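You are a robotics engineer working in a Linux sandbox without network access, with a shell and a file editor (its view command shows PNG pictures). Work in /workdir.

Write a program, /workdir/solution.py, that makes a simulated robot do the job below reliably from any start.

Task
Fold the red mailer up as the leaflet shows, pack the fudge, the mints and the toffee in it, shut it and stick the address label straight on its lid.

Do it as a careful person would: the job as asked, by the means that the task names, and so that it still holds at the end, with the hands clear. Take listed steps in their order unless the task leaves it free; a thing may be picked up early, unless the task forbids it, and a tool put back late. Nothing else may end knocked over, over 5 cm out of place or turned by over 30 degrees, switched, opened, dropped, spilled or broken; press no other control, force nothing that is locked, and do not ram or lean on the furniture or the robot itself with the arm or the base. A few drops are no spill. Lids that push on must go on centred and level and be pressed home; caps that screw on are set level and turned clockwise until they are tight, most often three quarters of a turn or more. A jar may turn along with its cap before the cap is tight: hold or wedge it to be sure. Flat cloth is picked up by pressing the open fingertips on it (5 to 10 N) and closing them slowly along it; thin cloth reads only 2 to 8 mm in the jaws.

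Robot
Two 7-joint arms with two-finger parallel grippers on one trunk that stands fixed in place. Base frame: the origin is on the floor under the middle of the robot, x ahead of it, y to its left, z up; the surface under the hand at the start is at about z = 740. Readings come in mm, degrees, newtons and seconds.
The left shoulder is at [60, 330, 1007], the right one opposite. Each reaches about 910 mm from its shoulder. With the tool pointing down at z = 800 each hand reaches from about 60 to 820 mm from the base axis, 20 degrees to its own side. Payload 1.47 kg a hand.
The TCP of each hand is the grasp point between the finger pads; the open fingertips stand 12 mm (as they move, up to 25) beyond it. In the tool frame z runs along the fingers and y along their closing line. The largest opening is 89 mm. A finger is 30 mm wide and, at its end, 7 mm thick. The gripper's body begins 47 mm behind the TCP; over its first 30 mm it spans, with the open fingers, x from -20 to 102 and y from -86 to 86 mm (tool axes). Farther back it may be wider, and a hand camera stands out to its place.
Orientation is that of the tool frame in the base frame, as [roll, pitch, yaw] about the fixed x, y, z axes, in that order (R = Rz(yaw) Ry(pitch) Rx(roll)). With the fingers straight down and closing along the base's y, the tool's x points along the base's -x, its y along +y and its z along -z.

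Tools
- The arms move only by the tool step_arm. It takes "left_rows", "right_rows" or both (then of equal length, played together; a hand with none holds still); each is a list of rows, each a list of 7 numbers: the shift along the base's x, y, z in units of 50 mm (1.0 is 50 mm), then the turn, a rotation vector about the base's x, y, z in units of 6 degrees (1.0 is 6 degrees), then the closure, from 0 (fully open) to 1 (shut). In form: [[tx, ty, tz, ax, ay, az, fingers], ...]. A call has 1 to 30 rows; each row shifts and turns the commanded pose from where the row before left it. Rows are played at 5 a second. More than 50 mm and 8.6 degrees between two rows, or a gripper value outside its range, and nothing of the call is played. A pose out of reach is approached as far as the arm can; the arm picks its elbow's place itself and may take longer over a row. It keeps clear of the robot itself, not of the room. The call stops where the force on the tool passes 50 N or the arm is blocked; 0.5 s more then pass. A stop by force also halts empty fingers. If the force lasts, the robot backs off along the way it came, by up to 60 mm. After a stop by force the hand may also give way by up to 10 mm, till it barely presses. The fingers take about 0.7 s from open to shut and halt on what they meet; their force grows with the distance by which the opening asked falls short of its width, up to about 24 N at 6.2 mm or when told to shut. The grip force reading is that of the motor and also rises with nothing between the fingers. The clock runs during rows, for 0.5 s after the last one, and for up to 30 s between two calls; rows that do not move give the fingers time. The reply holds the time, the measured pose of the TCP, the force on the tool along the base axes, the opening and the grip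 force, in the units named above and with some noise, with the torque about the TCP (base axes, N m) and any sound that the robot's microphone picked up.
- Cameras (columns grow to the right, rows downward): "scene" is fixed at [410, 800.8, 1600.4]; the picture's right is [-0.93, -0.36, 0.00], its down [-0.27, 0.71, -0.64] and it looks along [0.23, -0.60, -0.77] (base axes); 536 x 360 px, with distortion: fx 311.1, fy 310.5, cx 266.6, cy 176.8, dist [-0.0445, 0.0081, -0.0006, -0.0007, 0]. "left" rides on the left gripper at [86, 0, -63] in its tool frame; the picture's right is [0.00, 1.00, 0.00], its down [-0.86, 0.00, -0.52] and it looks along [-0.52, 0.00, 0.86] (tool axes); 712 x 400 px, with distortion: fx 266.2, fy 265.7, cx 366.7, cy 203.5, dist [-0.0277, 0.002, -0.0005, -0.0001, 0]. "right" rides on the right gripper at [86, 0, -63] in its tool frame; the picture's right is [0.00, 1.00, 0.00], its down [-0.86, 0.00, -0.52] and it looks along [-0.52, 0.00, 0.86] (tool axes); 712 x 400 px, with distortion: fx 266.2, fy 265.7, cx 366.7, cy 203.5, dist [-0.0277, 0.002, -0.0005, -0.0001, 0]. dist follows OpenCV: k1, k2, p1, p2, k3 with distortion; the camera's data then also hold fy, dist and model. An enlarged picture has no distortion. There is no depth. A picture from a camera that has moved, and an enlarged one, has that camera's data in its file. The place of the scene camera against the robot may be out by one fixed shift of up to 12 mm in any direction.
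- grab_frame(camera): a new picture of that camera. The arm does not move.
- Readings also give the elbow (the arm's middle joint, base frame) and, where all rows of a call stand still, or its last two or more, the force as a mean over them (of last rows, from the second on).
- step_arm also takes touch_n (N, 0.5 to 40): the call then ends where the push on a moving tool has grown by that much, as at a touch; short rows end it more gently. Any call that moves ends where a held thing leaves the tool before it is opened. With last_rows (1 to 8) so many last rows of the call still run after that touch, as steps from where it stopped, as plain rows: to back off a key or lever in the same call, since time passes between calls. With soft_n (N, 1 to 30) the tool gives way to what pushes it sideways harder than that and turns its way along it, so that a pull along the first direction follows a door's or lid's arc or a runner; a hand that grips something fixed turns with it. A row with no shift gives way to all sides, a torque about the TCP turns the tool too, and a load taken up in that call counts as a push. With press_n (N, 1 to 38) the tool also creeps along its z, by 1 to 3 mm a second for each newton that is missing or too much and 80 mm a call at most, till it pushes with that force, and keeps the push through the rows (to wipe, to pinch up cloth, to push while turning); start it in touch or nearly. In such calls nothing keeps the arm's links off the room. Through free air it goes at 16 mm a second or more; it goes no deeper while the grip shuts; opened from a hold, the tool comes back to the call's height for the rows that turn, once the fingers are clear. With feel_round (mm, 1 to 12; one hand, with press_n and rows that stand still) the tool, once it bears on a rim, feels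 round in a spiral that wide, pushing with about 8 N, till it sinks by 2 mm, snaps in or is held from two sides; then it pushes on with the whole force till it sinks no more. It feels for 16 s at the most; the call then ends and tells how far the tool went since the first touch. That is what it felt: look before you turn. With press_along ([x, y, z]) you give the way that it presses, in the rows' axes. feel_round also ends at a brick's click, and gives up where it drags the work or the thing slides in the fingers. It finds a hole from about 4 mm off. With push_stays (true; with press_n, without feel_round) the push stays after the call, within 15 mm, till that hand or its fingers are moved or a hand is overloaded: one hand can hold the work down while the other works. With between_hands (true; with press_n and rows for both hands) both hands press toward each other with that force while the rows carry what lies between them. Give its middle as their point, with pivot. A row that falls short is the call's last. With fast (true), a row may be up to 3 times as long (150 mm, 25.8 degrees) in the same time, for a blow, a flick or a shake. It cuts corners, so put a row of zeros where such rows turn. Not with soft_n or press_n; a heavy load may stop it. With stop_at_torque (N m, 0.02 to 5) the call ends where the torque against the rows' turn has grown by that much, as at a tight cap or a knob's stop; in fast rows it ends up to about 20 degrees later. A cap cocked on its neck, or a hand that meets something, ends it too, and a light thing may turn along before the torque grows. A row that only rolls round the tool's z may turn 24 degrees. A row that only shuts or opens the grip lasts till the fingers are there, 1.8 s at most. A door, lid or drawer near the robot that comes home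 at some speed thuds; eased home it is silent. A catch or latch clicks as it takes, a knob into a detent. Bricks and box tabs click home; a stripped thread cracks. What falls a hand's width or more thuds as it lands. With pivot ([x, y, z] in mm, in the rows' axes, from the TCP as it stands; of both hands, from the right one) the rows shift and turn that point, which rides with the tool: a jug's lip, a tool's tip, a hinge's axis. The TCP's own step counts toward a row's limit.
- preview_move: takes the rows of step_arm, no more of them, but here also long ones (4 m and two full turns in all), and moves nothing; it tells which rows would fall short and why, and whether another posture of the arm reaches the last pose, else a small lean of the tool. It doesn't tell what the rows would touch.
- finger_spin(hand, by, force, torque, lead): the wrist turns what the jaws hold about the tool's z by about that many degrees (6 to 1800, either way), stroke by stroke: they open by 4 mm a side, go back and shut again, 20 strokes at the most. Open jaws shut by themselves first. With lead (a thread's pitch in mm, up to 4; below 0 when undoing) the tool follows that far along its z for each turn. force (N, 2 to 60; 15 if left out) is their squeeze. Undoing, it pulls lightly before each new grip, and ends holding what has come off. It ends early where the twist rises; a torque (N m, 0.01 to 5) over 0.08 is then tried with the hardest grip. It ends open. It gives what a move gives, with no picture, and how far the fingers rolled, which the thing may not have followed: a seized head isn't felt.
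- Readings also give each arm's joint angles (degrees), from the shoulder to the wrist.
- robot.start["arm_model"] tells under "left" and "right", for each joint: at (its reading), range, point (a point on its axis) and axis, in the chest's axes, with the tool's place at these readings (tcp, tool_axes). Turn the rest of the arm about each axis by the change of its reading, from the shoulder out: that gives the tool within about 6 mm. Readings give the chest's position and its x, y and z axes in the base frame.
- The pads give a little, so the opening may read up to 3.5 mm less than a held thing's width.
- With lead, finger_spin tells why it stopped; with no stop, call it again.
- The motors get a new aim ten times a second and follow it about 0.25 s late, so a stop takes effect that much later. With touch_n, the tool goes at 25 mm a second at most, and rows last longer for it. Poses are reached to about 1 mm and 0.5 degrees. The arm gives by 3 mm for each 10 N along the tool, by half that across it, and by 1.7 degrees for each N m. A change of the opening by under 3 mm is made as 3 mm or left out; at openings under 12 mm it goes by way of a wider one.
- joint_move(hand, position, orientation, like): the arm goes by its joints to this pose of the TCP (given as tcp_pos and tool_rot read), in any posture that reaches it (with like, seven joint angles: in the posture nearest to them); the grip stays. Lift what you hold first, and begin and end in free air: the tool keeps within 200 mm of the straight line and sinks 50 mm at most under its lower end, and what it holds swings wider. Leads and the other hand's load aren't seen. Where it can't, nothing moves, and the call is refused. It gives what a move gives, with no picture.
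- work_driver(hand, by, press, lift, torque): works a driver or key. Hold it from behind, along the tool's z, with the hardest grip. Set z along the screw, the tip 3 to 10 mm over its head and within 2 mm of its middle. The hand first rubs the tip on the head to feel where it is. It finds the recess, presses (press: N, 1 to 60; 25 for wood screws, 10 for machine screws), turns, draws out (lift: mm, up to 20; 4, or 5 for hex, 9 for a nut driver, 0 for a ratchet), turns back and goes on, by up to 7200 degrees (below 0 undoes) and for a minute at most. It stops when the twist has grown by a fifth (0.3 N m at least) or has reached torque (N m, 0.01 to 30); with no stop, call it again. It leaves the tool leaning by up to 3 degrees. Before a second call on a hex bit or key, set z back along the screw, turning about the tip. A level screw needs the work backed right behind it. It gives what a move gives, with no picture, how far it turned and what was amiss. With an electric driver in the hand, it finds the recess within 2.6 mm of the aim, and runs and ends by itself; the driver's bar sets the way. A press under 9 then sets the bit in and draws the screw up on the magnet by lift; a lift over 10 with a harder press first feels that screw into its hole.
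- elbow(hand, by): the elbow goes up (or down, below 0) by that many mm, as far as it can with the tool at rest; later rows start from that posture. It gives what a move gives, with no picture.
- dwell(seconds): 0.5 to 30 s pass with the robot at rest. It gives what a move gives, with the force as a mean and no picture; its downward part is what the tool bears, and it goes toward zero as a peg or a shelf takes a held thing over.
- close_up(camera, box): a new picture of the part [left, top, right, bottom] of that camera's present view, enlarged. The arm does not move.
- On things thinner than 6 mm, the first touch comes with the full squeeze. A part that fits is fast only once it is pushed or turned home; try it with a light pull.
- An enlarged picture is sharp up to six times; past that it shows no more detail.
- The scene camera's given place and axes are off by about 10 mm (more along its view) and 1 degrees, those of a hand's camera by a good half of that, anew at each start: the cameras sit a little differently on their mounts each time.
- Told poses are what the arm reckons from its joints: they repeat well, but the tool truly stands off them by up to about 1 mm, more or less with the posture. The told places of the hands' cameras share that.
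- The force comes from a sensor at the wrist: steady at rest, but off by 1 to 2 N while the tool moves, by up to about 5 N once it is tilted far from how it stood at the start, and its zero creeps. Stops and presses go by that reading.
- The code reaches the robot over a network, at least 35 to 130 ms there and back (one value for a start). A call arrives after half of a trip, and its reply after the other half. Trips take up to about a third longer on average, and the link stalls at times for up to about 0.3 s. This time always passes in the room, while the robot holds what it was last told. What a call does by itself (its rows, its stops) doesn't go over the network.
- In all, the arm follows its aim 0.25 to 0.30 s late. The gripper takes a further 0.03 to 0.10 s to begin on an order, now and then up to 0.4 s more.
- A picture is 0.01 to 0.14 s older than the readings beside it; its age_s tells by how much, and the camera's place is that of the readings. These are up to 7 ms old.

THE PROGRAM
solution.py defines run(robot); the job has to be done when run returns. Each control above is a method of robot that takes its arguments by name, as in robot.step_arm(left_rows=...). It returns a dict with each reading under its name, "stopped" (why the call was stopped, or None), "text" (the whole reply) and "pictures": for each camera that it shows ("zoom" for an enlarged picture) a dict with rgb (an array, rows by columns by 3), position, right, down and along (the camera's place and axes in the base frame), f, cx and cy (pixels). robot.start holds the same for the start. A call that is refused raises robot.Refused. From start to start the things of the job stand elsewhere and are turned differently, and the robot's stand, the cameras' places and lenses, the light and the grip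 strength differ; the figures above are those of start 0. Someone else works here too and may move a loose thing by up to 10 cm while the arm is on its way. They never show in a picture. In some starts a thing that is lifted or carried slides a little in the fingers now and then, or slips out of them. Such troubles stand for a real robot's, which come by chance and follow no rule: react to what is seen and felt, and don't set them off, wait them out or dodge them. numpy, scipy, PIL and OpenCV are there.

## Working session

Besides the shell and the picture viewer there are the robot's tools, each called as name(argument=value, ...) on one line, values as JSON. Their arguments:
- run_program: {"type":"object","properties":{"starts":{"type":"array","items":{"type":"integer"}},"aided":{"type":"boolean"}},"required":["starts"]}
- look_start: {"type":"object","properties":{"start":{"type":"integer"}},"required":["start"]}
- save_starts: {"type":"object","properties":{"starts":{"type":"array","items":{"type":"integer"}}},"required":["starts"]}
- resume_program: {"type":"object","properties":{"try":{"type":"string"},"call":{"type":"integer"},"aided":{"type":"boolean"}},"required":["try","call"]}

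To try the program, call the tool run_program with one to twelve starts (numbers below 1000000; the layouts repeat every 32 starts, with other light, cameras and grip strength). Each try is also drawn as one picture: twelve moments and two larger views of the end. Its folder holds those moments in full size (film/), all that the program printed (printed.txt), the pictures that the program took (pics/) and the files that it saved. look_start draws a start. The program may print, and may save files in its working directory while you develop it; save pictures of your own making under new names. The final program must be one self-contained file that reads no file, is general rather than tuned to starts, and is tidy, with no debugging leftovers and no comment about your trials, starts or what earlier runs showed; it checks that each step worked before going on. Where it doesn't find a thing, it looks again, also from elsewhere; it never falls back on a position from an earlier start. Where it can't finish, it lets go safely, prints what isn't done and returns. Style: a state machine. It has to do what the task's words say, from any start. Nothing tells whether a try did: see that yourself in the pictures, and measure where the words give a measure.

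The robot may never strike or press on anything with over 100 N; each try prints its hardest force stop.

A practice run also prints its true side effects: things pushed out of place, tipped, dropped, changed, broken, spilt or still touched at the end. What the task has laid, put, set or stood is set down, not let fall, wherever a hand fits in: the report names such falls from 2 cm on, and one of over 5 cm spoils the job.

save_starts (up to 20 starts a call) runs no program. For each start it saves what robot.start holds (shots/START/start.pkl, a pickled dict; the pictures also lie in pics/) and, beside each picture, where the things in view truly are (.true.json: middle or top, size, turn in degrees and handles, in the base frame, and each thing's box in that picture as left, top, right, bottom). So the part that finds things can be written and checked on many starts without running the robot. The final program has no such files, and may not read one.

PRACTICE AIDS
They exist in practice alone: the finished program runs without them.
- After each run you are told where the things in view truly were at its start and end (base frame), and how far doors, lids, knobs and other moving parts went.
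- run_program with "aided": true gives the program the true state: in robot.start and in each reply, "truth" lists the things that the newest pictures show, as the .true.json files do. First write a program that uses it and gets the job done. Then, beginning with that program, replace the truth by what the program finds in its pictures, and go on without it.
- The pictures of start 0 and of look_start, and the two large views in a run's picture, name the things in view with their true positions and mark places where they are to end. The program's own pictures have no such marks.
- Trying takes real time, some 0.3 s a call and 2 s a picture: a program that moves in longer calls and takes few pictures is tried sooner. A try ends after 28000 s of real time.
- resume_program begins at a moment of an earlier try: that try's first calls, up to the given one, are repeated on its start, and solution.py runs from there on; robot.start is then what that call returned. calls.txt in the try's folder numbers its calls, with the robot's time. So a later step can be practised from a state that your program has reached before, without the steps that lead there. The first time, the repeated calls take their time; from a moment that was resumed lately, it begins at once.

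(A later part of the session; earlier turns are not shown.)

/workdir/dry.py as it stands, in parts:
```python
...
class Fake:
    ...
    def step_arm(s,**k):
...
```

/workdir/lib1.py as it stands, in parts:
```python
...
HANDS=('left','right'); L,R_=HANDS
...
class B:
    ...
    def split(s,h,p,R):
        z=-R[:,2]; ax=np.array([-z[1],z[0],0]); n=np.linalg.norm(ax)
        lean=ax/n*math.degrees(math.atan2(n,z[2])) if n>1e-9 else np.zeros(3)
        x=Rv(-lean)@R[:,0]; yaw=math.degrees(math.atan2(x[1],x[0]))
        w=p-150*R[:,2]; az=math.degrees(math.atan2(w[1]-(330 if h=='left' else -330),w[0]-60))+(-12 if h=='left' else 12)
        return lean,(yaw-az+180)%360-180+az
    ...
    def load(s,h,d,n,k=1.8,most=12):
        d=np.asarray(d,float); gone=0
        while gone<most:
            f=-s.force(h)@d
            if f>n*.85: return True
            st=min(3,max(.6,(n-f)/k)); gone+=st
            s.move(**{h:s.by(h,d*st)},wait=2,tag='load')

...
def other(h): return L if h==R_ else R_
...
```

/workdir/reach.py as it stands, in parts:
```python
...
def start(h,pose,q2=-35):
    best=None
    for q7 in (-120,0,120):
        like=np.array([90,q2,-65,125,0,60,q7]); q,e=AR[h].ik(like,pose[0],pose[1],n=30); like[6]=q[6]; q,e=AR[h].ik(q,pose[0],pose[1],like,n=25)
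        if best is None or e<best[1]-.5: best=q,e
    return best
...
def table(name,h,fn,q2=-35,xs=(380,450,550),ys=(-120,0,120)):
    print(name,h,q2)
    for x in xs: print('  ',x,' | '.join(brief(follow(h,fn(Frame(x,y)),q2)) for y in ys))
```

View /workdir/pics/m.png

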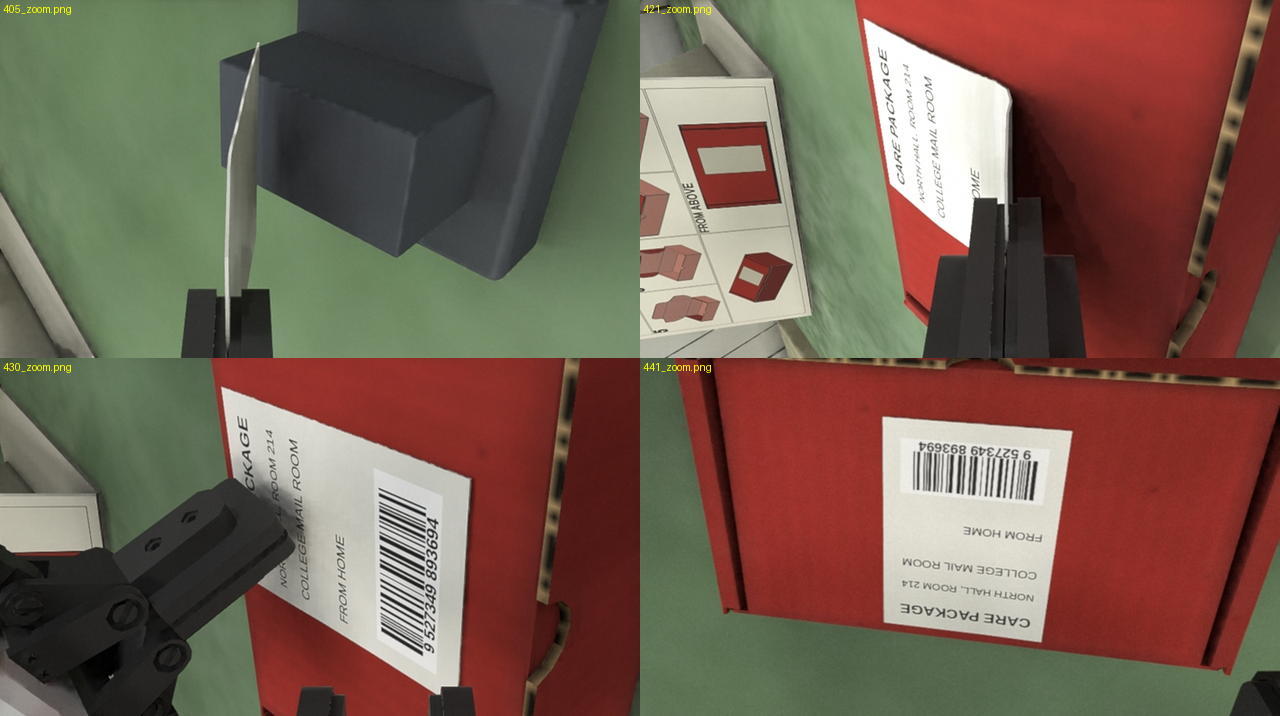

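```bash
cd /workdir && cat > t.py <<'E'
import json,pickle,numpy as np
sz={}
for s in range(32):
    D={}
    for c in ('scene','left','right'):
        for t in json.load(open(f'shots/{s}/pics/000_{c}.true.json'))['things']: D[t['name']]=t
    g=lambda n:'%4d %4d %4d'%(*D[n]['centre'][:2],D[n]['yaw']) if n in D else '   -    -    -'
    for n in ('red mailer','fudge','mints','toffee','address label','label stand','mailer leaflet'):
        if n in D: sz.setdefault(n,set()).add((tuple(D[n]['size']),D[n]['centre'][2]))
    d=pickle.load(open(f'shots/{s}/start.pkl','rb'))
    print('%2d'%s,g('red mailer'),'|',g('fudge'),'|',g('mints'),'|',g('toffee'),'|',np.round(d['left_tcp_pos']).astype(int),np.round(d['right_tcp_pos']).astype(int),round(d['left_tool_rot'][2]),round(d['right_tool_rot'][2]),d['chest position'][2])
print(sz)
E
python3 t.py; cat tedge.py | head -30
```

```text
 0  525   89  -85 |  573  452  178 |  502  538  -22 |  504 -200 -159 | [ 380  265 1076] [ 552  -59 1046] -180 180 1007.0
 1  462 -129 -127 |  385  335 -103 |  342  212  -90 |  461 -408  131 | [458  67 973] [ 479 -284  978] 180 -180 1006.9
 2  487  -31  -88 |  689  143  165 |  512  328 -133 |  421 -529 -149 | [448 115 988] [ 479 -275 1016] -180 180 1007.1
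 3  542   93  -84 |  764  316   36 |  511  415  114 |  857  -85  -29 | [482 231 985] [ 434 -159 1027] -180 -180 1007.0
 4  411  -45  -61 |  419  270 -141 |  574  265 -159 |  344 -304 -110 | [ 377  105 1070] [ 428 -176 1073] 180 180 1007.1
 5  547  -64  -86 |  487  246   78 |  707  182  172 |  523 -378 -129 | [ 381   89 1060] [ 572 -331 1014] 180 180 1007.0
 6  463  -13  -87 |  530  397   70 |  548  286  -75 |  424 -340  -51 | [633 201 975] [ 419 -196 1036] -180 -180 1006.9
 7  635 -141   26 |  435  256   39 |  633  243   46 |  441 -362 -107 | [ 444  132 1014] [ 513 -346  978] 180 180 1007.1
 8  574  -49  -90 |  543  264 -101 |  727  363  -54 |  529 -382  -35 | [ 427  176 1000] [ 408 -218 1083] -180 -180 1007.1
 9  508   33 -112 |  361  284   75 |  463  297   -9 |  489 -313 -100 | [460 232 993] [ 429 -172 1010] -180 -180 1006.9
10  502  115 -114 |  477  410  -41 |  634  503   98 |  409 -132   -3 | [469 310 976] [ 461  -40 1045] -180 180 1007.0
11  562  -24  -91 |  510  251 -123 |  743  232 -164 |  435 -295   50 | [ 443  132 1048] [ 553 -311  977] 180 180 1007.0
12  540   12  -73 |  686  240  158 |  635  387  -16 |  614 -410  -42 | [ 441  678 1023] [ 405 -224 1033] -180 -180 1007.0
13  452  -81  -65 |  346  251 -127 |  472  269   32 |  407 -344  140 | [ 386   67 1074] [ 446 -326 1017] -180 180 1007.2
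14  530 -134  145 |  424  160  177 |  663  190   35 |  507 -533   74 | [ 387   59 1074] [ 400 -351 1034] -180 -180 1007.0
15  526   27   39 |  585  421  143 |  421  439  155 |  486 -304  -34 | [ 417  200 1031] [ 435 -157 1003] 180 -180 1007.2
16  419 -148  -72 |  394  202  -99 |  502  236   74 |  326 -427  114 | [459  63 980] [ 422 -327 1015] -180 -180 1007.0
17  414  116 -118 |  415  533  -53 |  584  361  -72 |  428 -277 -135 | [463 381 996] [ 459  -63 1044] -180 -180 1006.9
18  520   41 -116 |  670  250  -27 |  476  449  121 |  629 -434  -47 | [ 419  196 1078] [ 376 -107 1076] 180 -180 1007.1
19  528  -42  -59 |  504  286  -42 |  627  278 -154 |  470 -464  143 | [451 104 994] [ 384 -258 1083] -180 -180 1007.0
20  592  -49 -114 |  477  154   92 |  619  256 -172 |  567 -518  153 | [ 440  144 1004] [ 397 -238 1039] -180 180 1007.0
21  527   19  -88 |  460  326  175 |  617  325  162 |  424 -323 -165 | [ 422  190 1006] [ 374 -116 1069] -180 -180 1007.0
22  420  -77 -100 |  493  241  -95 |  580  128   26 |  427 -437   97 | [ 387   54 1058] [ 414 -303 1043] -180 -180 1007.1
23  492   -5 -111 |  643  236  138 |  507  342  106 |  469 -346 -105 | [ 437  151 1025] [ 562 -293  994] -180 180 1007.0
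24  588    4  -87 |  600  343   98 |  815  242  176 |  566 -326   50 | [ 427  178 1072] [ 367 -137 1077] -180 -180 1007.0
25  547    3 -116 |  442  393   92 |  529  274  135 |  547 -337   38 | [ 430  171 1046] [ 486 -208  980] -180 180 1007.0
26  436  -88  -83 |  440  352 -116 |  634  150  111 |  737 -238   58 | [ 452   98 1015] [ 397 -238 1038] -180 180 1007.0
27  445    1  -77 |  385  447 -145 |  565  292 -162 |  434 -274  -71 | [482 231 982] [ 435 -159 1013] -180 -180 1007.0
28  552   88  -99 |  599  371   62 |  439  373  116 |  562 -316  132 | [ 461  251 1041] [ 439 -147 1000] 180 -180 1007.1
29  552   17 -114 |  554  448   11 |  546  286    6 |  577 -352  -12 | [486 221 986] [ 589 -192  983] -180 -180 1007.2
30  443   14 -112 |  417  311  126 |  601  295 -102 |  401 -391   91 | [ 416  203 1043] [ 413 -208 1082] -180 -180 1007.0
31  462   13  -79 |  426  293  -80 |  535  274   73 |  407 -407  100 | [ 445  129 1014] [ 410 -215 1031] -180 180 1007.0
{'red mailer': {((206.0, 118.0, 3.0), 741.0)}, 'fudge': {((90.0, 50.0, 19.0), 749.0)}, 'mints': {((75.0, 48.0, 18.0), 749.0)}, 'toffee': {((90.0, 48.0, 19.0), 749.0)}, 'address label': {((64.0, 92.0, 0.0), 810.0)}, 'label stand': {((90.0, 90.0, 70.0), 775.0)}, 'mailer leaflet': {((420.0, 193.0, 265.0), 873.0)}}
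from vis import *
import pickle
ims=[]
for s in range(32):
    d=pickle.load(open(f'shots/{s}/start.pkl','rb'))
    ur=(-750,750);vr=(200,1200)
    o=None
    for c in ('scene','left','right'):
        p=d['pictures'][c]
        im=ortho(p,(0,0),-90,ur,vr,740,s=.3)
        if o is None: o=im
        else:
            # only pixels inside the view
            U,V=np.meshgrid(np.arange(ur[0],ur[1],1/.3),np.arange(vr[1],vr[0],-1/.3))
            q,z=project(p,np.stack([V,-U,np.full_like(U,740)],-1))
            ok=(z>50)&(q[...,0]>40)&(q[...,0]<670)&(q[...,1]>0)&(q[...,1]<270)&(np.hypot(U+p['position'][1],V-p['position'][0])<600)
            o[ok]=im[ok]
    for x in range(300,1200,100): cv2.line(o,(0,int((1200-x)*.3)),(8,int((1200-x)*.3)),(255,255,0)); cv2.putText(o,str(x),(9,int((1200-x)*.3)+3),0,.3,(255,255,0))
    cv2.line(o,(225,290),(225,300),(255,255,0))
    cv2.putText(o,str(s),(400,20),0,.6,(255,255,255),2)
    ims.append(o)
for k in range(2):
    Image.fromarray(np.vstack([np.hstack(ims[k*16+i*4:k*16+i*4+4]) for i in range(4)])).save(f'pics/top{k}.png')
```

View /workdir/pics/top0.png

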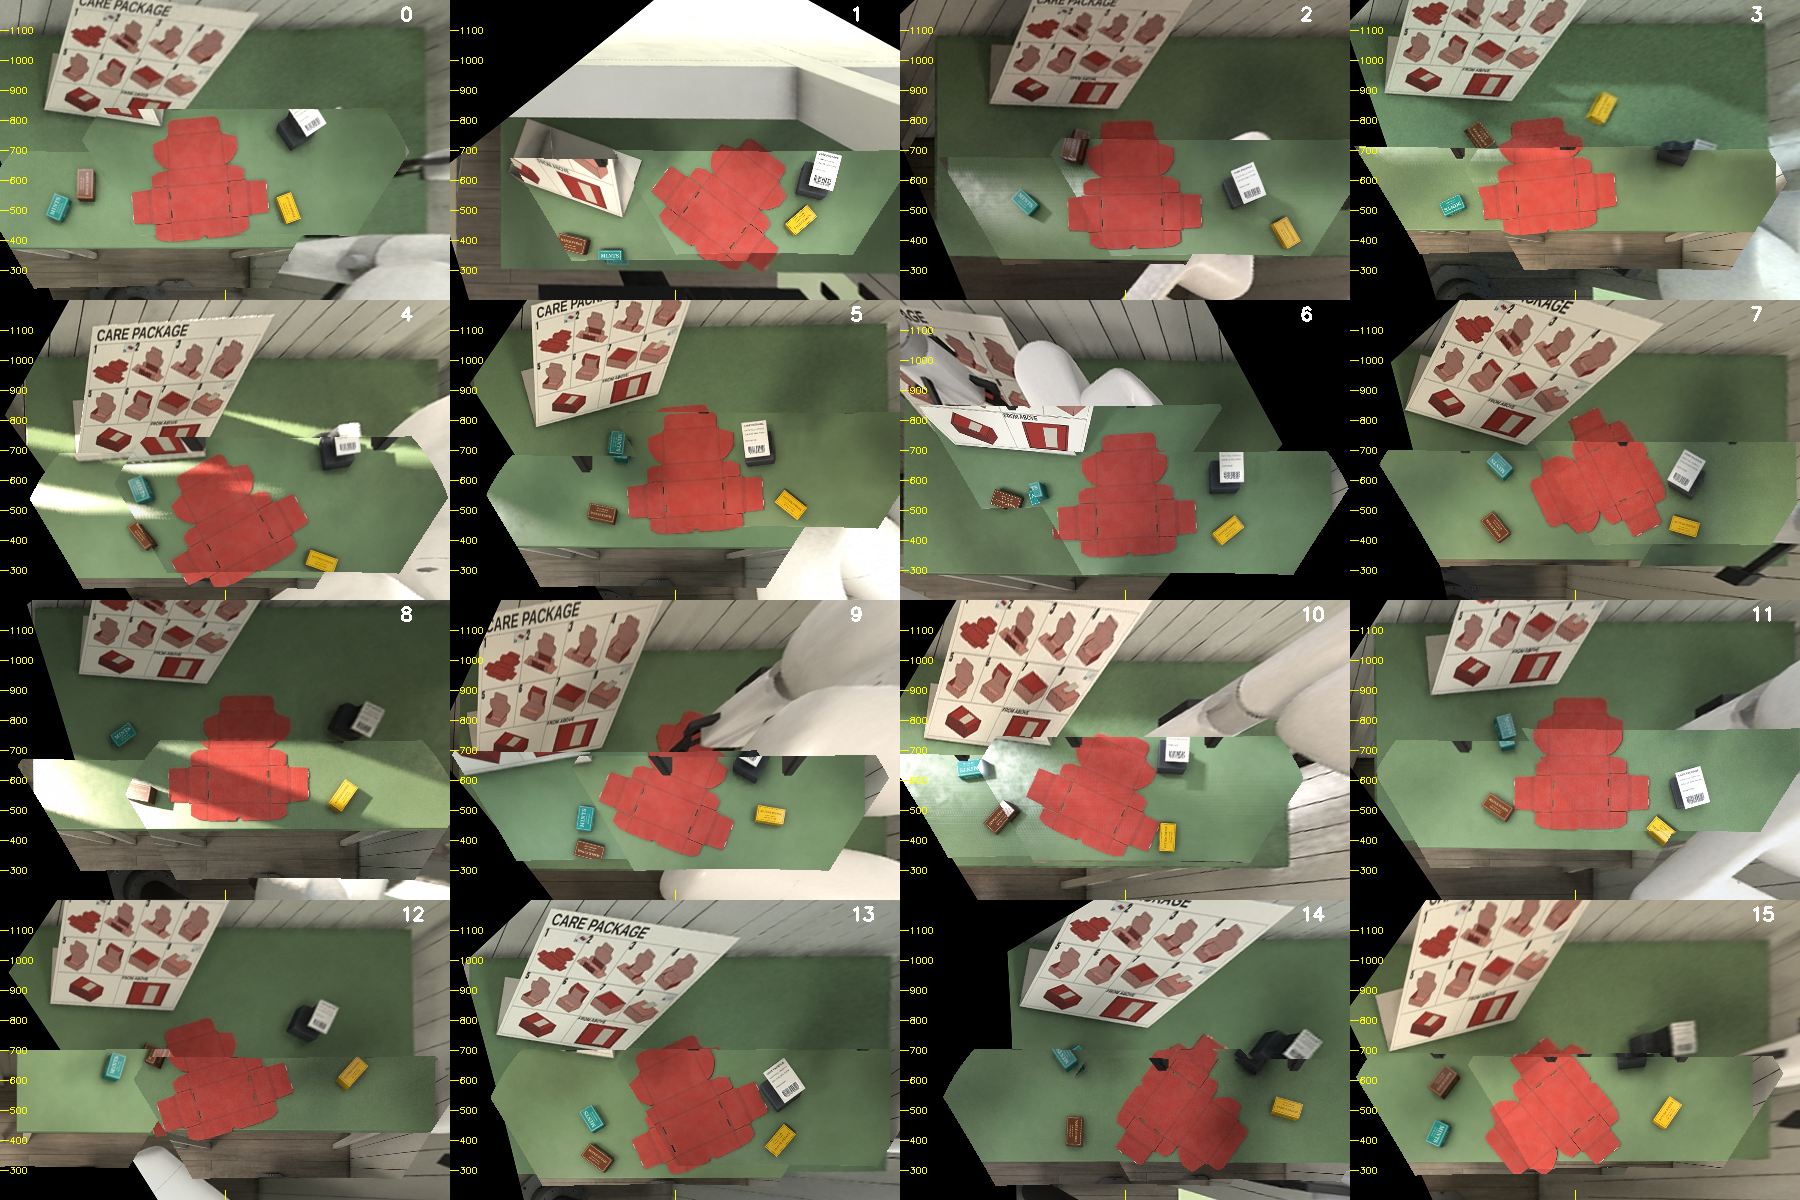

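```bash
mkdir -p /workdir/src && cd /workdir && cat > src/a_base.py <<'E'
"""Fold a roll-end mailer, pack three sweets in it, shut it and label it.

Lengths are in mm and angles in degrees. The mailer has a frame of its own: u runs along its
length, v from the front wall to the back wall and z up from the table. Hand paths are written
for the right hand in that frame and are mirrored for the left one.
"""
import math
import re
from collections import namedtuple

import cv2
import numpy as np
from scipy.spatial.transform import Rotation

TABLE = 740.0
OPEN = 88.7
LEFT, RIGHT = HANDS = ("left", "right")
SIDE = {LEFT: -1, RIGHT: 1}
OTHER = {LEFT: RIGHT, RIGHT: LEFT}

Pose = namedtuple("Pose", "tip axes gap")


class Trouble(Exception):
    """A step did not go as planned."""


# ------------------------------------------------------------------ geometry

def sind(angle):
    return math.sin(math.radians(angle))


def cosd(angle):
    return math.cos(math.radians(angle))


def wrap(angle, period=360):
    return (angle + period / 2) % period - period / 2


def ramp(x, xs, ys):
    return float(np.interp(x, xs, ys))


def turn(x=0.0, y=0.0, z=0.0):
    """The rotation with this rotation vector."""
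    return cv2.Rodrigues(np.radians([x, y, z]))[0]


def turn_vector(rotation):
    return np.degrees(Rotation.from_matrix(rotation).as_rotvec())


def tool(camera, out=0.0, back=0.0):
    """Fingers down, the camera on the side at angle `camera`, the wrist leaning to +u and +v."""
    return turn(-back, out, 0) @ turn(z=camera) @ np.diag([1.0, -1, -1])


def at(u, v, z, axes, gap=0.0):
    """A pose, given by the point midway between the fingertips."""
    return Pose(np.array([u, v, z], float), axes, gap)


def shifted(pose, u=0.0, v=0.0, z=0.0, gap=None):
    return Pose(pose.tip + [u, v, z], pose.axes, pose.gap if gap is None else gap)


def swung(pose, centre, rotation):
    return Pose(centre + rotation @ (pose.tip - centre), rotation @ pose.axes, pose.gap)


def finger_reach(gap):
    """How far the fingertips stand beyond the TCP."""
    return 55 * math.sqrt(1 - ((gap - 18) / 110) ** 2) - 30.55


def tcp_of(pose):
    return pose.tip - pose.axes[:, 2] * finger_reach(pose.gap)


def lean_and_spin(axes):
    """The tool's axes as a spin about the vertical followed by a lean."""
    x, y, z = -axes[:, 2]
    lean = np.array([-y, x, 0]) * math.degrees(math.atan2(math.hypot(x, y), z)) / max(math.hypot(x, y), 1e-9)
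    camera = turn(*-lean) @ axes[:, 0]
    return lean, math.degrees(math.atan2(camera[1], camera[0]))


def steps_needed(a, b, step, twist):
    (lean_a, spin_a), (lean_b, spin_b) = lean_and_spin(a.axes), lean_and_spin(b.axes)
    angle = max(np.linalg.norm(turn_vector(b.axes @ a.axes.T)),
                1.1 * math.hypot(np.linalg.norm(lean_b - lean_a), wrap(spin_b - spin_a)))
    length = max(np.linalg.norm(b.tip - a.tip), np.linalg.norm(tcp_of(b) - tcp_of(a)))
    return max(1, math.ceil(max(length / step, angle / twist) - 1e-3))


def between(a, b, count):
    """`count` even steps from pose a to pose b."""
    (lean_a, spin_a), (lean_b, spin_b) = lean_and_spin(a.axes), lean_and_spin(b.axes)
    return [Pose(a.tip + (b.tip - a.tip) * t,
                 turn(*(lean_a + (lean_b - lean_a) * t)) @ tool(spin_a + wrap(spin_b - spin_a) * t),
                 a.gap + (b.gap - a.gap) * t) for t in np.arange(1, count + 1) / count]


def densely(poses, step=30, twist=8):
    dense = [poses[0]]
    for pose in poses[1:]:
        dense += between(dense[-1], pose, steps_needed(dense[-1], pose, step, twist))
    return dense


class Frame:
    """A place and heading on the table."""

    def __init__(self, x, y, yaw):
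        self.x, self.y, self.yaw = float(x), float(y), wrap(float(yaw))
        self.origin, self.axes = np.array([x, y, TABLE], float), turn(z=yaw)

    def world(self, points):
        return self.origin + np.asarray(points, float) @ self.axes.T

    def local(self, points):
        return (np.asarray(points, float) - self.origin) @ self.axes

    def place(self, poses, side=1):
        """Poses of this frame in the base frame; side -1 mirrors them in u."""
        if not isinstance(poses, Pose):
            return [self.place(pose, side) for pose in poses]
        axes = self.axes @ np.diag([side, 1.0, 1])
        return Pose(self.origin + axes @ poses.tip, axes @ poses.axes @ np.diag([1.0, side, 1]), poses.gap)

    def offset(self, other):
        """How far the other frame is shifted and turned from this one."""
        return math.hypot(other.x - self.x, other.y - self.y), abs(wrap(other.yaw - self.yaw))


ROOM = Frame(0, 0, -90)


E
cat > src/b_motion.py <<'E'
# ------------------------------------------------------------------ arms

class Arm:
    """Kinematics of one arm, worked out for many postures at once."""

    def __init__(self, start, hand):
        model, chest = start["arm_model"][hand], np.array(start["chest position"])
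        self.side = SIDE[hand]
        self.zero = np.array(model["at"])
        self.low, self.high = np.array(model["range"], float).T
        self.points = np.array(model["point"]) + chest
        self.axes = np.array(model["axis"]) / np.linalg.norm(model["axis"], axis=1)[:, None]
        self.cross = np.array([np.cross(np.eye(3), axis) for axis in self.axes])
        self.tcp, self.tool = np.array(model["tcp"]) + chest, np.array(model["tool_axes"]).T

    def forward(self, joints):
        """TCP, tool axes, joint points and joint axes of each posture."""
        angles = np.radians(joints - self.zero)[..., None, None]
        turns = np.eye(3) + np.sin(angles) * self.cross + (1 - np.cos(angles)) * (self.cross @ self.cross)
        rotation, shift = np.tile(np.eye(3), (len(joints), 1, 1)), np.zeros((len(joints), 3))
        points, axes = [], []
        for k, (point, axis) in enumerate(zip(self.points, self.axes)):
            points.append(rotation @ point + shift)
            axes.append(rotation @ axis)
            rotation = rotation @ turns[:, k]
            shift = points[-1] - rotation @ point
        return rotation @ self.tcp + shift, rotation @ self.tool, np.stack(points, 1), np.stack(axes, 1)

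    def step(self, joints, pose, pull=None):
        """The smallest joint step towards a pose, as the arm's own controller takes it."""
        tcp, axes, points, joint_axes = self.forward(joints)
        jacobian = np.concatenate([np.cross(joint_axes, tcp[:, None] - points), 200 * joint_axes], 2)
        error = np.hstack([tcp_of(pose) - tcp,
                           200 * Rotation.from_matrix(pose.axes @ axes.transpose(0, 2, 1)).as_rotvec()])
        rows = jacobian.transpose(0, 2, 1)
        inverse = jacobian @ np.linalg.inv(rows @ jacobian + 25 * np.eye(6))
        change = np.degrees(inverse @ error[..., None])
        if pull is not None:
            change += (np.eye(7) - inverse @ rows) @ pull[..., None]
        change = change[..., 0] / np.maximum(1, np.abs(change).max(1) / 15)
        return np.clip(joints + change, self.low, self.high), np.linalg.norm(error, axis=1), points

    def postures(self, pose):
        """Postures for a pose, with the elbow from upright to far out and the hand rolled either way."""
        likes = np.array([[20 - 0.9 * swing, -10 + 0.3 * swing, swing, 120, 0, 60, roll]
                          for swing in (-150, -125, -105, -85, -60, -30, 0, 25) for roll in (-110, 110)], float)
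        joints = likes
        for k in range(45):
            joints, _, _ = self.step(joints, pose, 0.3 * (likes - joints) * [1, 1, 1, 0, 0, 0, 0] if k < 35 else None)
        return joints

    def margins(self, joints, poses):
        """For each posture, how far it keeps from any limit while the tool follows the poses."""
        worst = np.full(len(joints), 30.0)
        for pose in densely(poses, 35, 7):
            for _ in range(3):
                joints, error, points = self.step(joints, pose)
            elbow = points[:, 3]
            worst = np.min([worst, (joints - self.low).min(1), (self.high - joints).min(1),
                            2 * (175 - joints[:, 3]), joints[:, 3] - 25, 12 + np.abs(joints[:, 5]), 40 - 30 * error,
                            (-self.side * elbow[:, 1] - 110) / 3, (elbow[:, 2] - TABLE - 170) / 3], 0)
        return worst


class Hands:
    """Moves both hands through poses and keeps track of what was commanded."""

    def __init__(self, robot):
        self.robot, self.reading = robot, robot.start
        self.arms = {hand: Arm(robot.start, hand) for hand in HANDS}
        self.aim = {hand: self.measured(hand) for hand in HANDS}
        self.heard = ""

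    def gap(self, hand):
        return min(OPEN, max(0.0, self.reading[hand + "_finger_gap"]))

    def force(self, hand):
        return np.array(self.reading.get(hand + "_mean force", self.reading[hand + "_force"]), float)

    def joints(self, hand):
        return np.array([self.reading[hand + "_joint angles"]], float)

    def measured(self, hand, gap=None):
        axes = Rotation.from_euler("xyz", self.reading[hand + "_tool_rot"], degrees=True).as_matrix()
        gap = self.gap(hand) if gap is None else gap
        return Pose(np.array(self.reading[hand + "_tcp_pos"]) + axes[:, 2] * finger_reach(gap), axes, gap)

    def resync(self, hand):
        """Take the aim from the readings, allowing for how the arm gives under load."""
        pose = self.measured(hand, self.aim[hand].gap)
        load = pose.axes.T @ self.force(hand)
        give = pose.axes @ (load * [0.15, 0.15, 0.33]) if np.linalg.norm(load) > 2.5 else 0
        self.aim[hand] = pose._replace(tip=pose.tip - give)

    def move(self, ways, step=45, twist=8.4, wait=0, **options):
        """Take each hand through its poses, in step with the other. True if a touch ended the move."""
        ways = {hand: [way] if isinstance(way, Pose) else list(way) for hand, way in ways.items()}
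        paths = {hand: [] for hand in ways}
        for k in range(max(map(len, ways.values()))):
            legs = {hand: ((paths[hand] or [self.aim[hand]])[-1], way[min(k, len(way) - 1)])
                    for hand, way in ways.items()}
            count = max(steps_needed(*leg, step, twist) for leg in legs.values())
            for hand, leg in legs.items():
                paths[hand] += between(*leg, count)
        paths = {hand: path + path[-1:] * wait for hand, path in paths.items()}
        while any(paths.values()):
            done, touched = self.play({hand: path[:30] for hand, path in paths.items()}, options)
            if touched:
                return True
            paths = {hand: path[done:] for hand, path in paths.items()}
        return False

    def play(self, paths, options):
        """One call of step_arm. Tells how many of the poses are behind it and whether a touch ended it."""
        rows = {hand + "_rows": [[*((tcp_of(b) - tcp_of(a)) / 50).tolist(),
                                  *(turn_vector(b.axes @ a.axes.T) / 6).tolist(),
                                  min(1.0, max(0.0, 1 - float(b.gap) / OPEN))]
                                 for a, b in zip([self.aim[hand]] + path, path)] for hand, path in paths.items()}
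        self.reading = self.robot.step_arm(**rows, **options)
        text, stopped = self.reading["text"], self.reading["stopped"]
        self.heard += " ".join(re.findall(r"heard: (.*)", text))
        row = re.search(r"stopped in row (\d+)", text)
        count = len(next(iter(paths.values())))
        done = min(count, int(row.group(1))) if row else count
        short = re.search(r"short by ([\d.]+) mm and ([\d.]+) deg", text)
        for hand, path in paths.items():
            self.aim[hand] = path[done - 1]
            if stopped or short or "press_n" in options:
                self.resync(hand)
        if short and max(map(float, short.groups())) > 4:
            raise Trouble("a pose is out of reach")
        if not stopped or "left the tool" in text:
            return done, False
        if "touch_n" in options:
            return done, True
        raise Trouble("an arm was stopped: " + str(stopped))

    def by(self, hand, x=0.0, y=0.0, z=0.0, gap=None):
        return shifted(self.aim[hand], x, y, z, gap)

    def jaws(self, hand, gap, wait=1):
        self.move({hand: self.by(hand, gap=gap)}, wait=wait)

    def press(self, hand, force, stay=False, rows=6):
        """Push straight down; with `stay` the push lasts until that hand moves again."""
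        self.move({hand: self.aim[hand]}, wait=rows, press_n=force, press_along=[0, 0, -1],
                  **({"push_stays": True} if stay else {}))

    def home(self, hand, like):
        """A pose in free air over the hand's own side, spun as the given one."""
        return Pose(np.array([390, -260 * SIDE[hand], TABLE + 320]), tool(lean_and_spin(like.axes)[1]), like.gap)

    def repose(self, hand, pose, joints):
        self.reading = self.robot.joint_move(
            hand=hand, position=tcp_of(pose).tolist(), like=joints.tolist(),
            orientation=Rotation.from_matrix(pose.axes).as_euler("xyz", degrees=True).tolist())
        self.aim[hand] = pose
        self.resync(hand)
        if self.reading["stopped"]:
            raise Trouble("an arm was stopped: " + str(self.reading["stopped"]))


E
cat > dev.py <<'E'
"""development helpers: assemble sources"""
import glob,sys
def core(*parts): return ''.join(open(f).read() for f in sorted(glob.glob('/workdir/src/*.py')) if not parts or f.split('/')[-1][0] in parts)
E
cat > t.py <<'E'
import dev,pickle,time
exec(dev.core('a','b'))
np.set_printoptions(suppress=True,precision=0,linewidth=200)
D=pickle.load(open('shots/0/start.pkl','rb'))
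for h in HANDS:
    a=Arm(D,h); q=np.array([D[h+'_joint angles']]); print(a.forward(q)[0],D[h+'_tcp_pos'])
    for cam in (180,0,90,-90):
        p=Pose(np.array([390,-260*SIDE[h],1060.]),tool(cam),0); t=time.time(); Q=a.postures(p); m=a.margins(Q,[p,p]); print(h,cam,time.time()-t,m)
        if cam==180: print(np.c_[Q,a.forward(Q)[2][:,3]])
E
python3 t.py
```

```text
[[ 380.  265. 1076.]] [379.9, 264.9, 1075.6]
left 180 0.013877153396606445 [  -65.  -104.    30.     1.    30. -2149.    30. -1934.    30. -1570.    21. -1018.     9.  -516.     0.  -195.]
[[ 170.   29. -164.  123.    8.   84. -175.  -33.  299. 1288.]
 [ 153.   32. -152.  123.   15.   86.  175.  -33.  255. 1280.]
 [ 104.  -66.  -47.  119.  -45.  110. -119.  160.  565. 1160.]
 [ 147.   34. -148.  123.   18.   87.  174.  -32.  236. 1274.]
 [  98.  -60.  -47.  120.  -41.  105. -124.  131.  558. 1185.]
 [  29.  -28.  -13.  124.   -6.   84.  175.  -15.  386. 1290.]
 [  90.  -53.  -47.  121.  -36.   99. -130.   97.  541. 1214.]
 [  24.  -28.   -9.  124.   -4.   84.  175.  -19.  373. 1291.]
 [  74.  -42.  -42.  122.  -26.   92. -140.   48.  500. 1251.]
 [  14.  -27.   -2.  124.   -1.   84.  175.  -25.  352. 1292.]
 [  47.  -31.  -26.  123.  -13.   85. -154.    1.  427. 1282.]
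 [  -2.  -28.   11.  124.    5.   84.  175.  -31.  317. 1290.]
 [  17.  -27.   -4.  124.   -2.   84. -166.  -23.  359. 1291.]
 [ -16.  -30.   21.  123.   10.   85.  175.  -33.  284. 1286.]
 [  -7.  -28.   14.  124.    7.   84. -175.  -32.  306. 1289.]
 [ -24.  -32.   27.  123.   14.   86.  175.  -34.  262. 1281.]]
left 0 0.012998342514038086 [11. 11. 27. 30. 30. 30. 30. 30. 30. 30. 30. 30. 30. 30. 30. 30.]
left 90 0.012824296951293945 [-10255.     11.   -435.     24.   -505.     29.   -592.     30.   -738.     30.  -1052.     30.  -2393.     30.  -4751.     30.]
left -90 0.012904644012451172 [    11.  -3613.     30.  -3176.     30. -10377.     30. -10056.     30.  -9423.     30.  -7774.     30.     30.     30.     30.]
[[ 552.  -59. 1046.]] [551.7, -59.4, 1046.2]
right 180 0.01306462287902832 [  -66.  -103.    30.     1.    30. -2144.    30. -1929.    30. -1565.    21. -1015.     9.  -515.     0.  -194.]
[[ 170.   29. -164.  123.    8.   84. -175.  -33. -299. 1288.]
 [ 153.   32. -152.  123.   15.   86.  175.  -33. -255. 1280.]
 [ 104.  -66.  -47.  119.  -45.  110. -119.  160. -565. 1160.]
 [ 147.   34. -148.  123.   18.   87.  174.  -32. -236. 1274.]
 [  98.  -60.  -47.  120.  -41.  105. -124.  131. -558. 1185.]
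 [  29.  -28.  -13.  124.   -6.   84.  175.  -15. -386. 1289.]
 [  90.  -53.  -47.  121.  -36.   99. -130.   96. -541. 1213.]
 [  24.  -28.   -9.  124.   -4.   84.  175.  -19. -373. 1291.]
 [  74.  -42.  -42.  122.  -26.   92. -140.   48. -500. 1251.]
 [  14.  -27.   -2.  124.   -1.   84.  175.  -25. -352. 1292.]
 [  47.  -31.  -26.  123.  -13.   86. -154.    0. -427. 1282.]
 [  -2.  -28.   11.  124.    5.   84.  175.  -31. -317. 1290.]
 [  17.  -27.   -4.  124.   -2.   84. -166.  -23. -358. 1291.]
 [ -16.  -30.   21.  123.   10.   85.  175.  -34. -284. 1286.]
 [  -7.  -28.   14.  124.    7.   84. -175.  -32. -306. 1289.]
 [ -24.  -32.   27.  123.   14.   86.  175.  -34. -262. 1281.]]
right 0 0.012923955917358398 [11. 11. 27. 30. 30. 30. 30. 30. 30. 30. 30. 30. 30. 30. 30. 30.]
right 90 0.012840509414672852 [    11.  -3609.     27.  -3172.     30. -10373.     30. -10052.     30.  -9419.     30.  -7769.     30.  -5138.     30.     30.]
right -90 0.01304483413696289 [-10254.     11.   -435.     24.   -505.     29.   -593.     30.   -739.     30.  -1053.     30.  -2392.     30.  -4748.     30.]
```

```bash
cd /workdir && ls && cat src/a_base.py && cat dev.py
```

```text
body.py
dev.py
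dry.py
exp.sh
fitctl.py
geo.py
kin.py
lib0.py
lib1.py
mont.py
out.sh
paths.py
pics
reach.py
runs
shots
solution.py
src
start0
summ.py
t.py
tedge.py
vis.py
"""Fold a roll-end mailer, pack three sweets in it, shut it and label it.

Lengths are in mm and angles in degrees. The mailer has a frame of its own: u runs along its
length, v from the front wall to the back wall and z up from the table. Hand paths are written
for the right hand in that frame and are mirrored for the left one.
"""
import math
import re
from collections import namedtuple

import cv2
import numpy as np
from scipy.spatial.transform import Rotation

TABLE = 740.0
OPEN = 88.7
LEFT, RIGHT = HANDS = ("left", "right")
SIDE = {LEFT: -1, RIGHT: 1}
OTHER = {LEFT: RIGHT, RIGHT: LEFT}

Pose = namedtuple("Pose", "tip axes gap")


class Trouble(Exception):
    """A step did not go as planned."""


# ------------------------------------------------------------------ geometry

def sind(angle):
    return math.sin(math.radians(angle))


def cosd(angle):
    return math.cos(math.radians(angle))


def wrap(angle, period=360):
    return (angle + period / 2) % period - period / 2


def ramp(x, xs, ys):
    return float(np.interp(x, xs, ys))


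def turn(x=0.0, y=0.0, z=0.0):
    """The rotation with this rotation vector."""
    return cv2.Rodrigues(np.radians([x, y, z]))[0]


def turn_vector(rotation):
    return np.degrees(Rotation.from_matrix(rotation).as_rotvec())


def tool(camera, out=0.0, back=0.0):
    """Fingers down, the camera on the side at angle `camera`, the wrist leaning to +u and +v."""
    return turn(-back, out, 0) @ turn(z=camera) @ np.diag([1.0, -1, -1])


def at(u, v, z, axes, gap=0.0):
    """A pose, given by the point midway between the fingertips."""
    return Pose(np.array([u, v, z], float), axes, gap)


def shifted(pose, u=0.0, v=0.0, z=0.0, gap=None):
    return Pose(pose.tip + [u, v, z], pose.axes, pose.gap if gap is None else gap)


def swung(pose, centre, rotation):
    return Pose(centre + rotation @ (pose.tip - centre), rotation @ pose.axes, pose.gap)


def finger_reach(gap):
    """How far the fingertips stand beyond the TCP."""
    return 55 * math.sqrt(1 - ((gap - 18) / 110) ** 2) - 30.55


def tcp_of(pose):
    return pose.tip - pose.axes[:, 2] * finger_reach(pose.gap)


def lean_and_spin(axes):
    """The tool's axes as a spin about the vertical followed by a lean."""
    x, y, z = -axes[:, 2]
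    lean = np.array([-y, x, 0]) * math.degrees(math.atan2(math.hypot(x, y), z)) / max(math.hypot(x, y), 1e-9)
    camera = turn(*-lean) @ axes[:, 0]
    return lean, math.degrees(math.atan2(camera[1], camera[0]))


def steps_needed(a, b, step, twist):
    (lean_a, spin_a), (lean_b, spin_b) = lean_and_spin(a.axes), lean_and_spin(b.axes)
    angle = max(np.linalg.norm(turn_vector(b.axes @ a.axes.T)),
                1.1 * math.hypot(np.linalg.norm(lean_b - lean_a), wrap(spin_b - spin_a)))
    length = max(np.linalg.norm(b.tip - a.tip), np.linalg.norm(tcp_of(b) - tcp_of(a)))
    return max(1, math.ceil(max(length / step, angle / twist) - 1e-3))


def between(a, b, count):
    """`count` even steps from pose a to pose b."""
    (lean_a, spin_a), (lean_b, spin_b) = lean_and_spin(a.axes), lean_and_spin(b.axes)
    return [Pose(a.tip + (b.tip - a.tip) * t,
                 turn(*(lean_a + (lean_b - lean_a) * t)) @ tool(spin_a + wrap(spin_b - spin_a) * t),
                 a.gap + (b.gap - a.gap) * t) for t in np.arange(1, count + 1) / count]


def densely(poses, step=30, twist=8):
    dense = [poses[0]]
    for pose in poses[1:]:
        dense += between(dense[-1], pose, steps_needed(dense[-1], pose, step, twist))
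    return dense


class Frame:
    """A place and heading on the table."""

    def __init__(self, x, y, yaw):
        self.x, self.y, self.yaw = float(x), float(y), wrap(float(yaw))
        self.origin, self.axes = np.array([x, y, TABLE], float), turn(z=yaw)

    def world(self, points):
        return self.origin + np.asarray(points, float) @ self.axes.T

    def local(self, points):
        return (np.asarray(points, float) - self.origin) @ self.axes

    def place(self, poses, side=1):
        """Poses of this frame in the base frame; side -1 mirrors them in u."""
        if not isinstance(poses, Pose):
            return [self.place(pose, side) for pose in poses]
        axes = self.axes @ np.diag([side, 1.0, 1])
        return Pose(self.origin + axes @ poses.tip, axes @ poses.axes @ np.diag([1.0, side, 1]), poses.gap)

    def offset(self, other):
        """How far the other frame is shifted and turned from this one."""
        return math.hypot(other.x - self.x, other.y - self.y), abs(wrap(other.yaw - self.yaw))


ROOM = Frame(0, 0, -90)


"""development helpers: assemble sources"""
import glob,sys
def core(*parts): return ''.join(open(f).read() for f in sorted(glob.glob('/workdir/src/*.py')) if not parts or f.split('/')[-1][0] in parts)
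```

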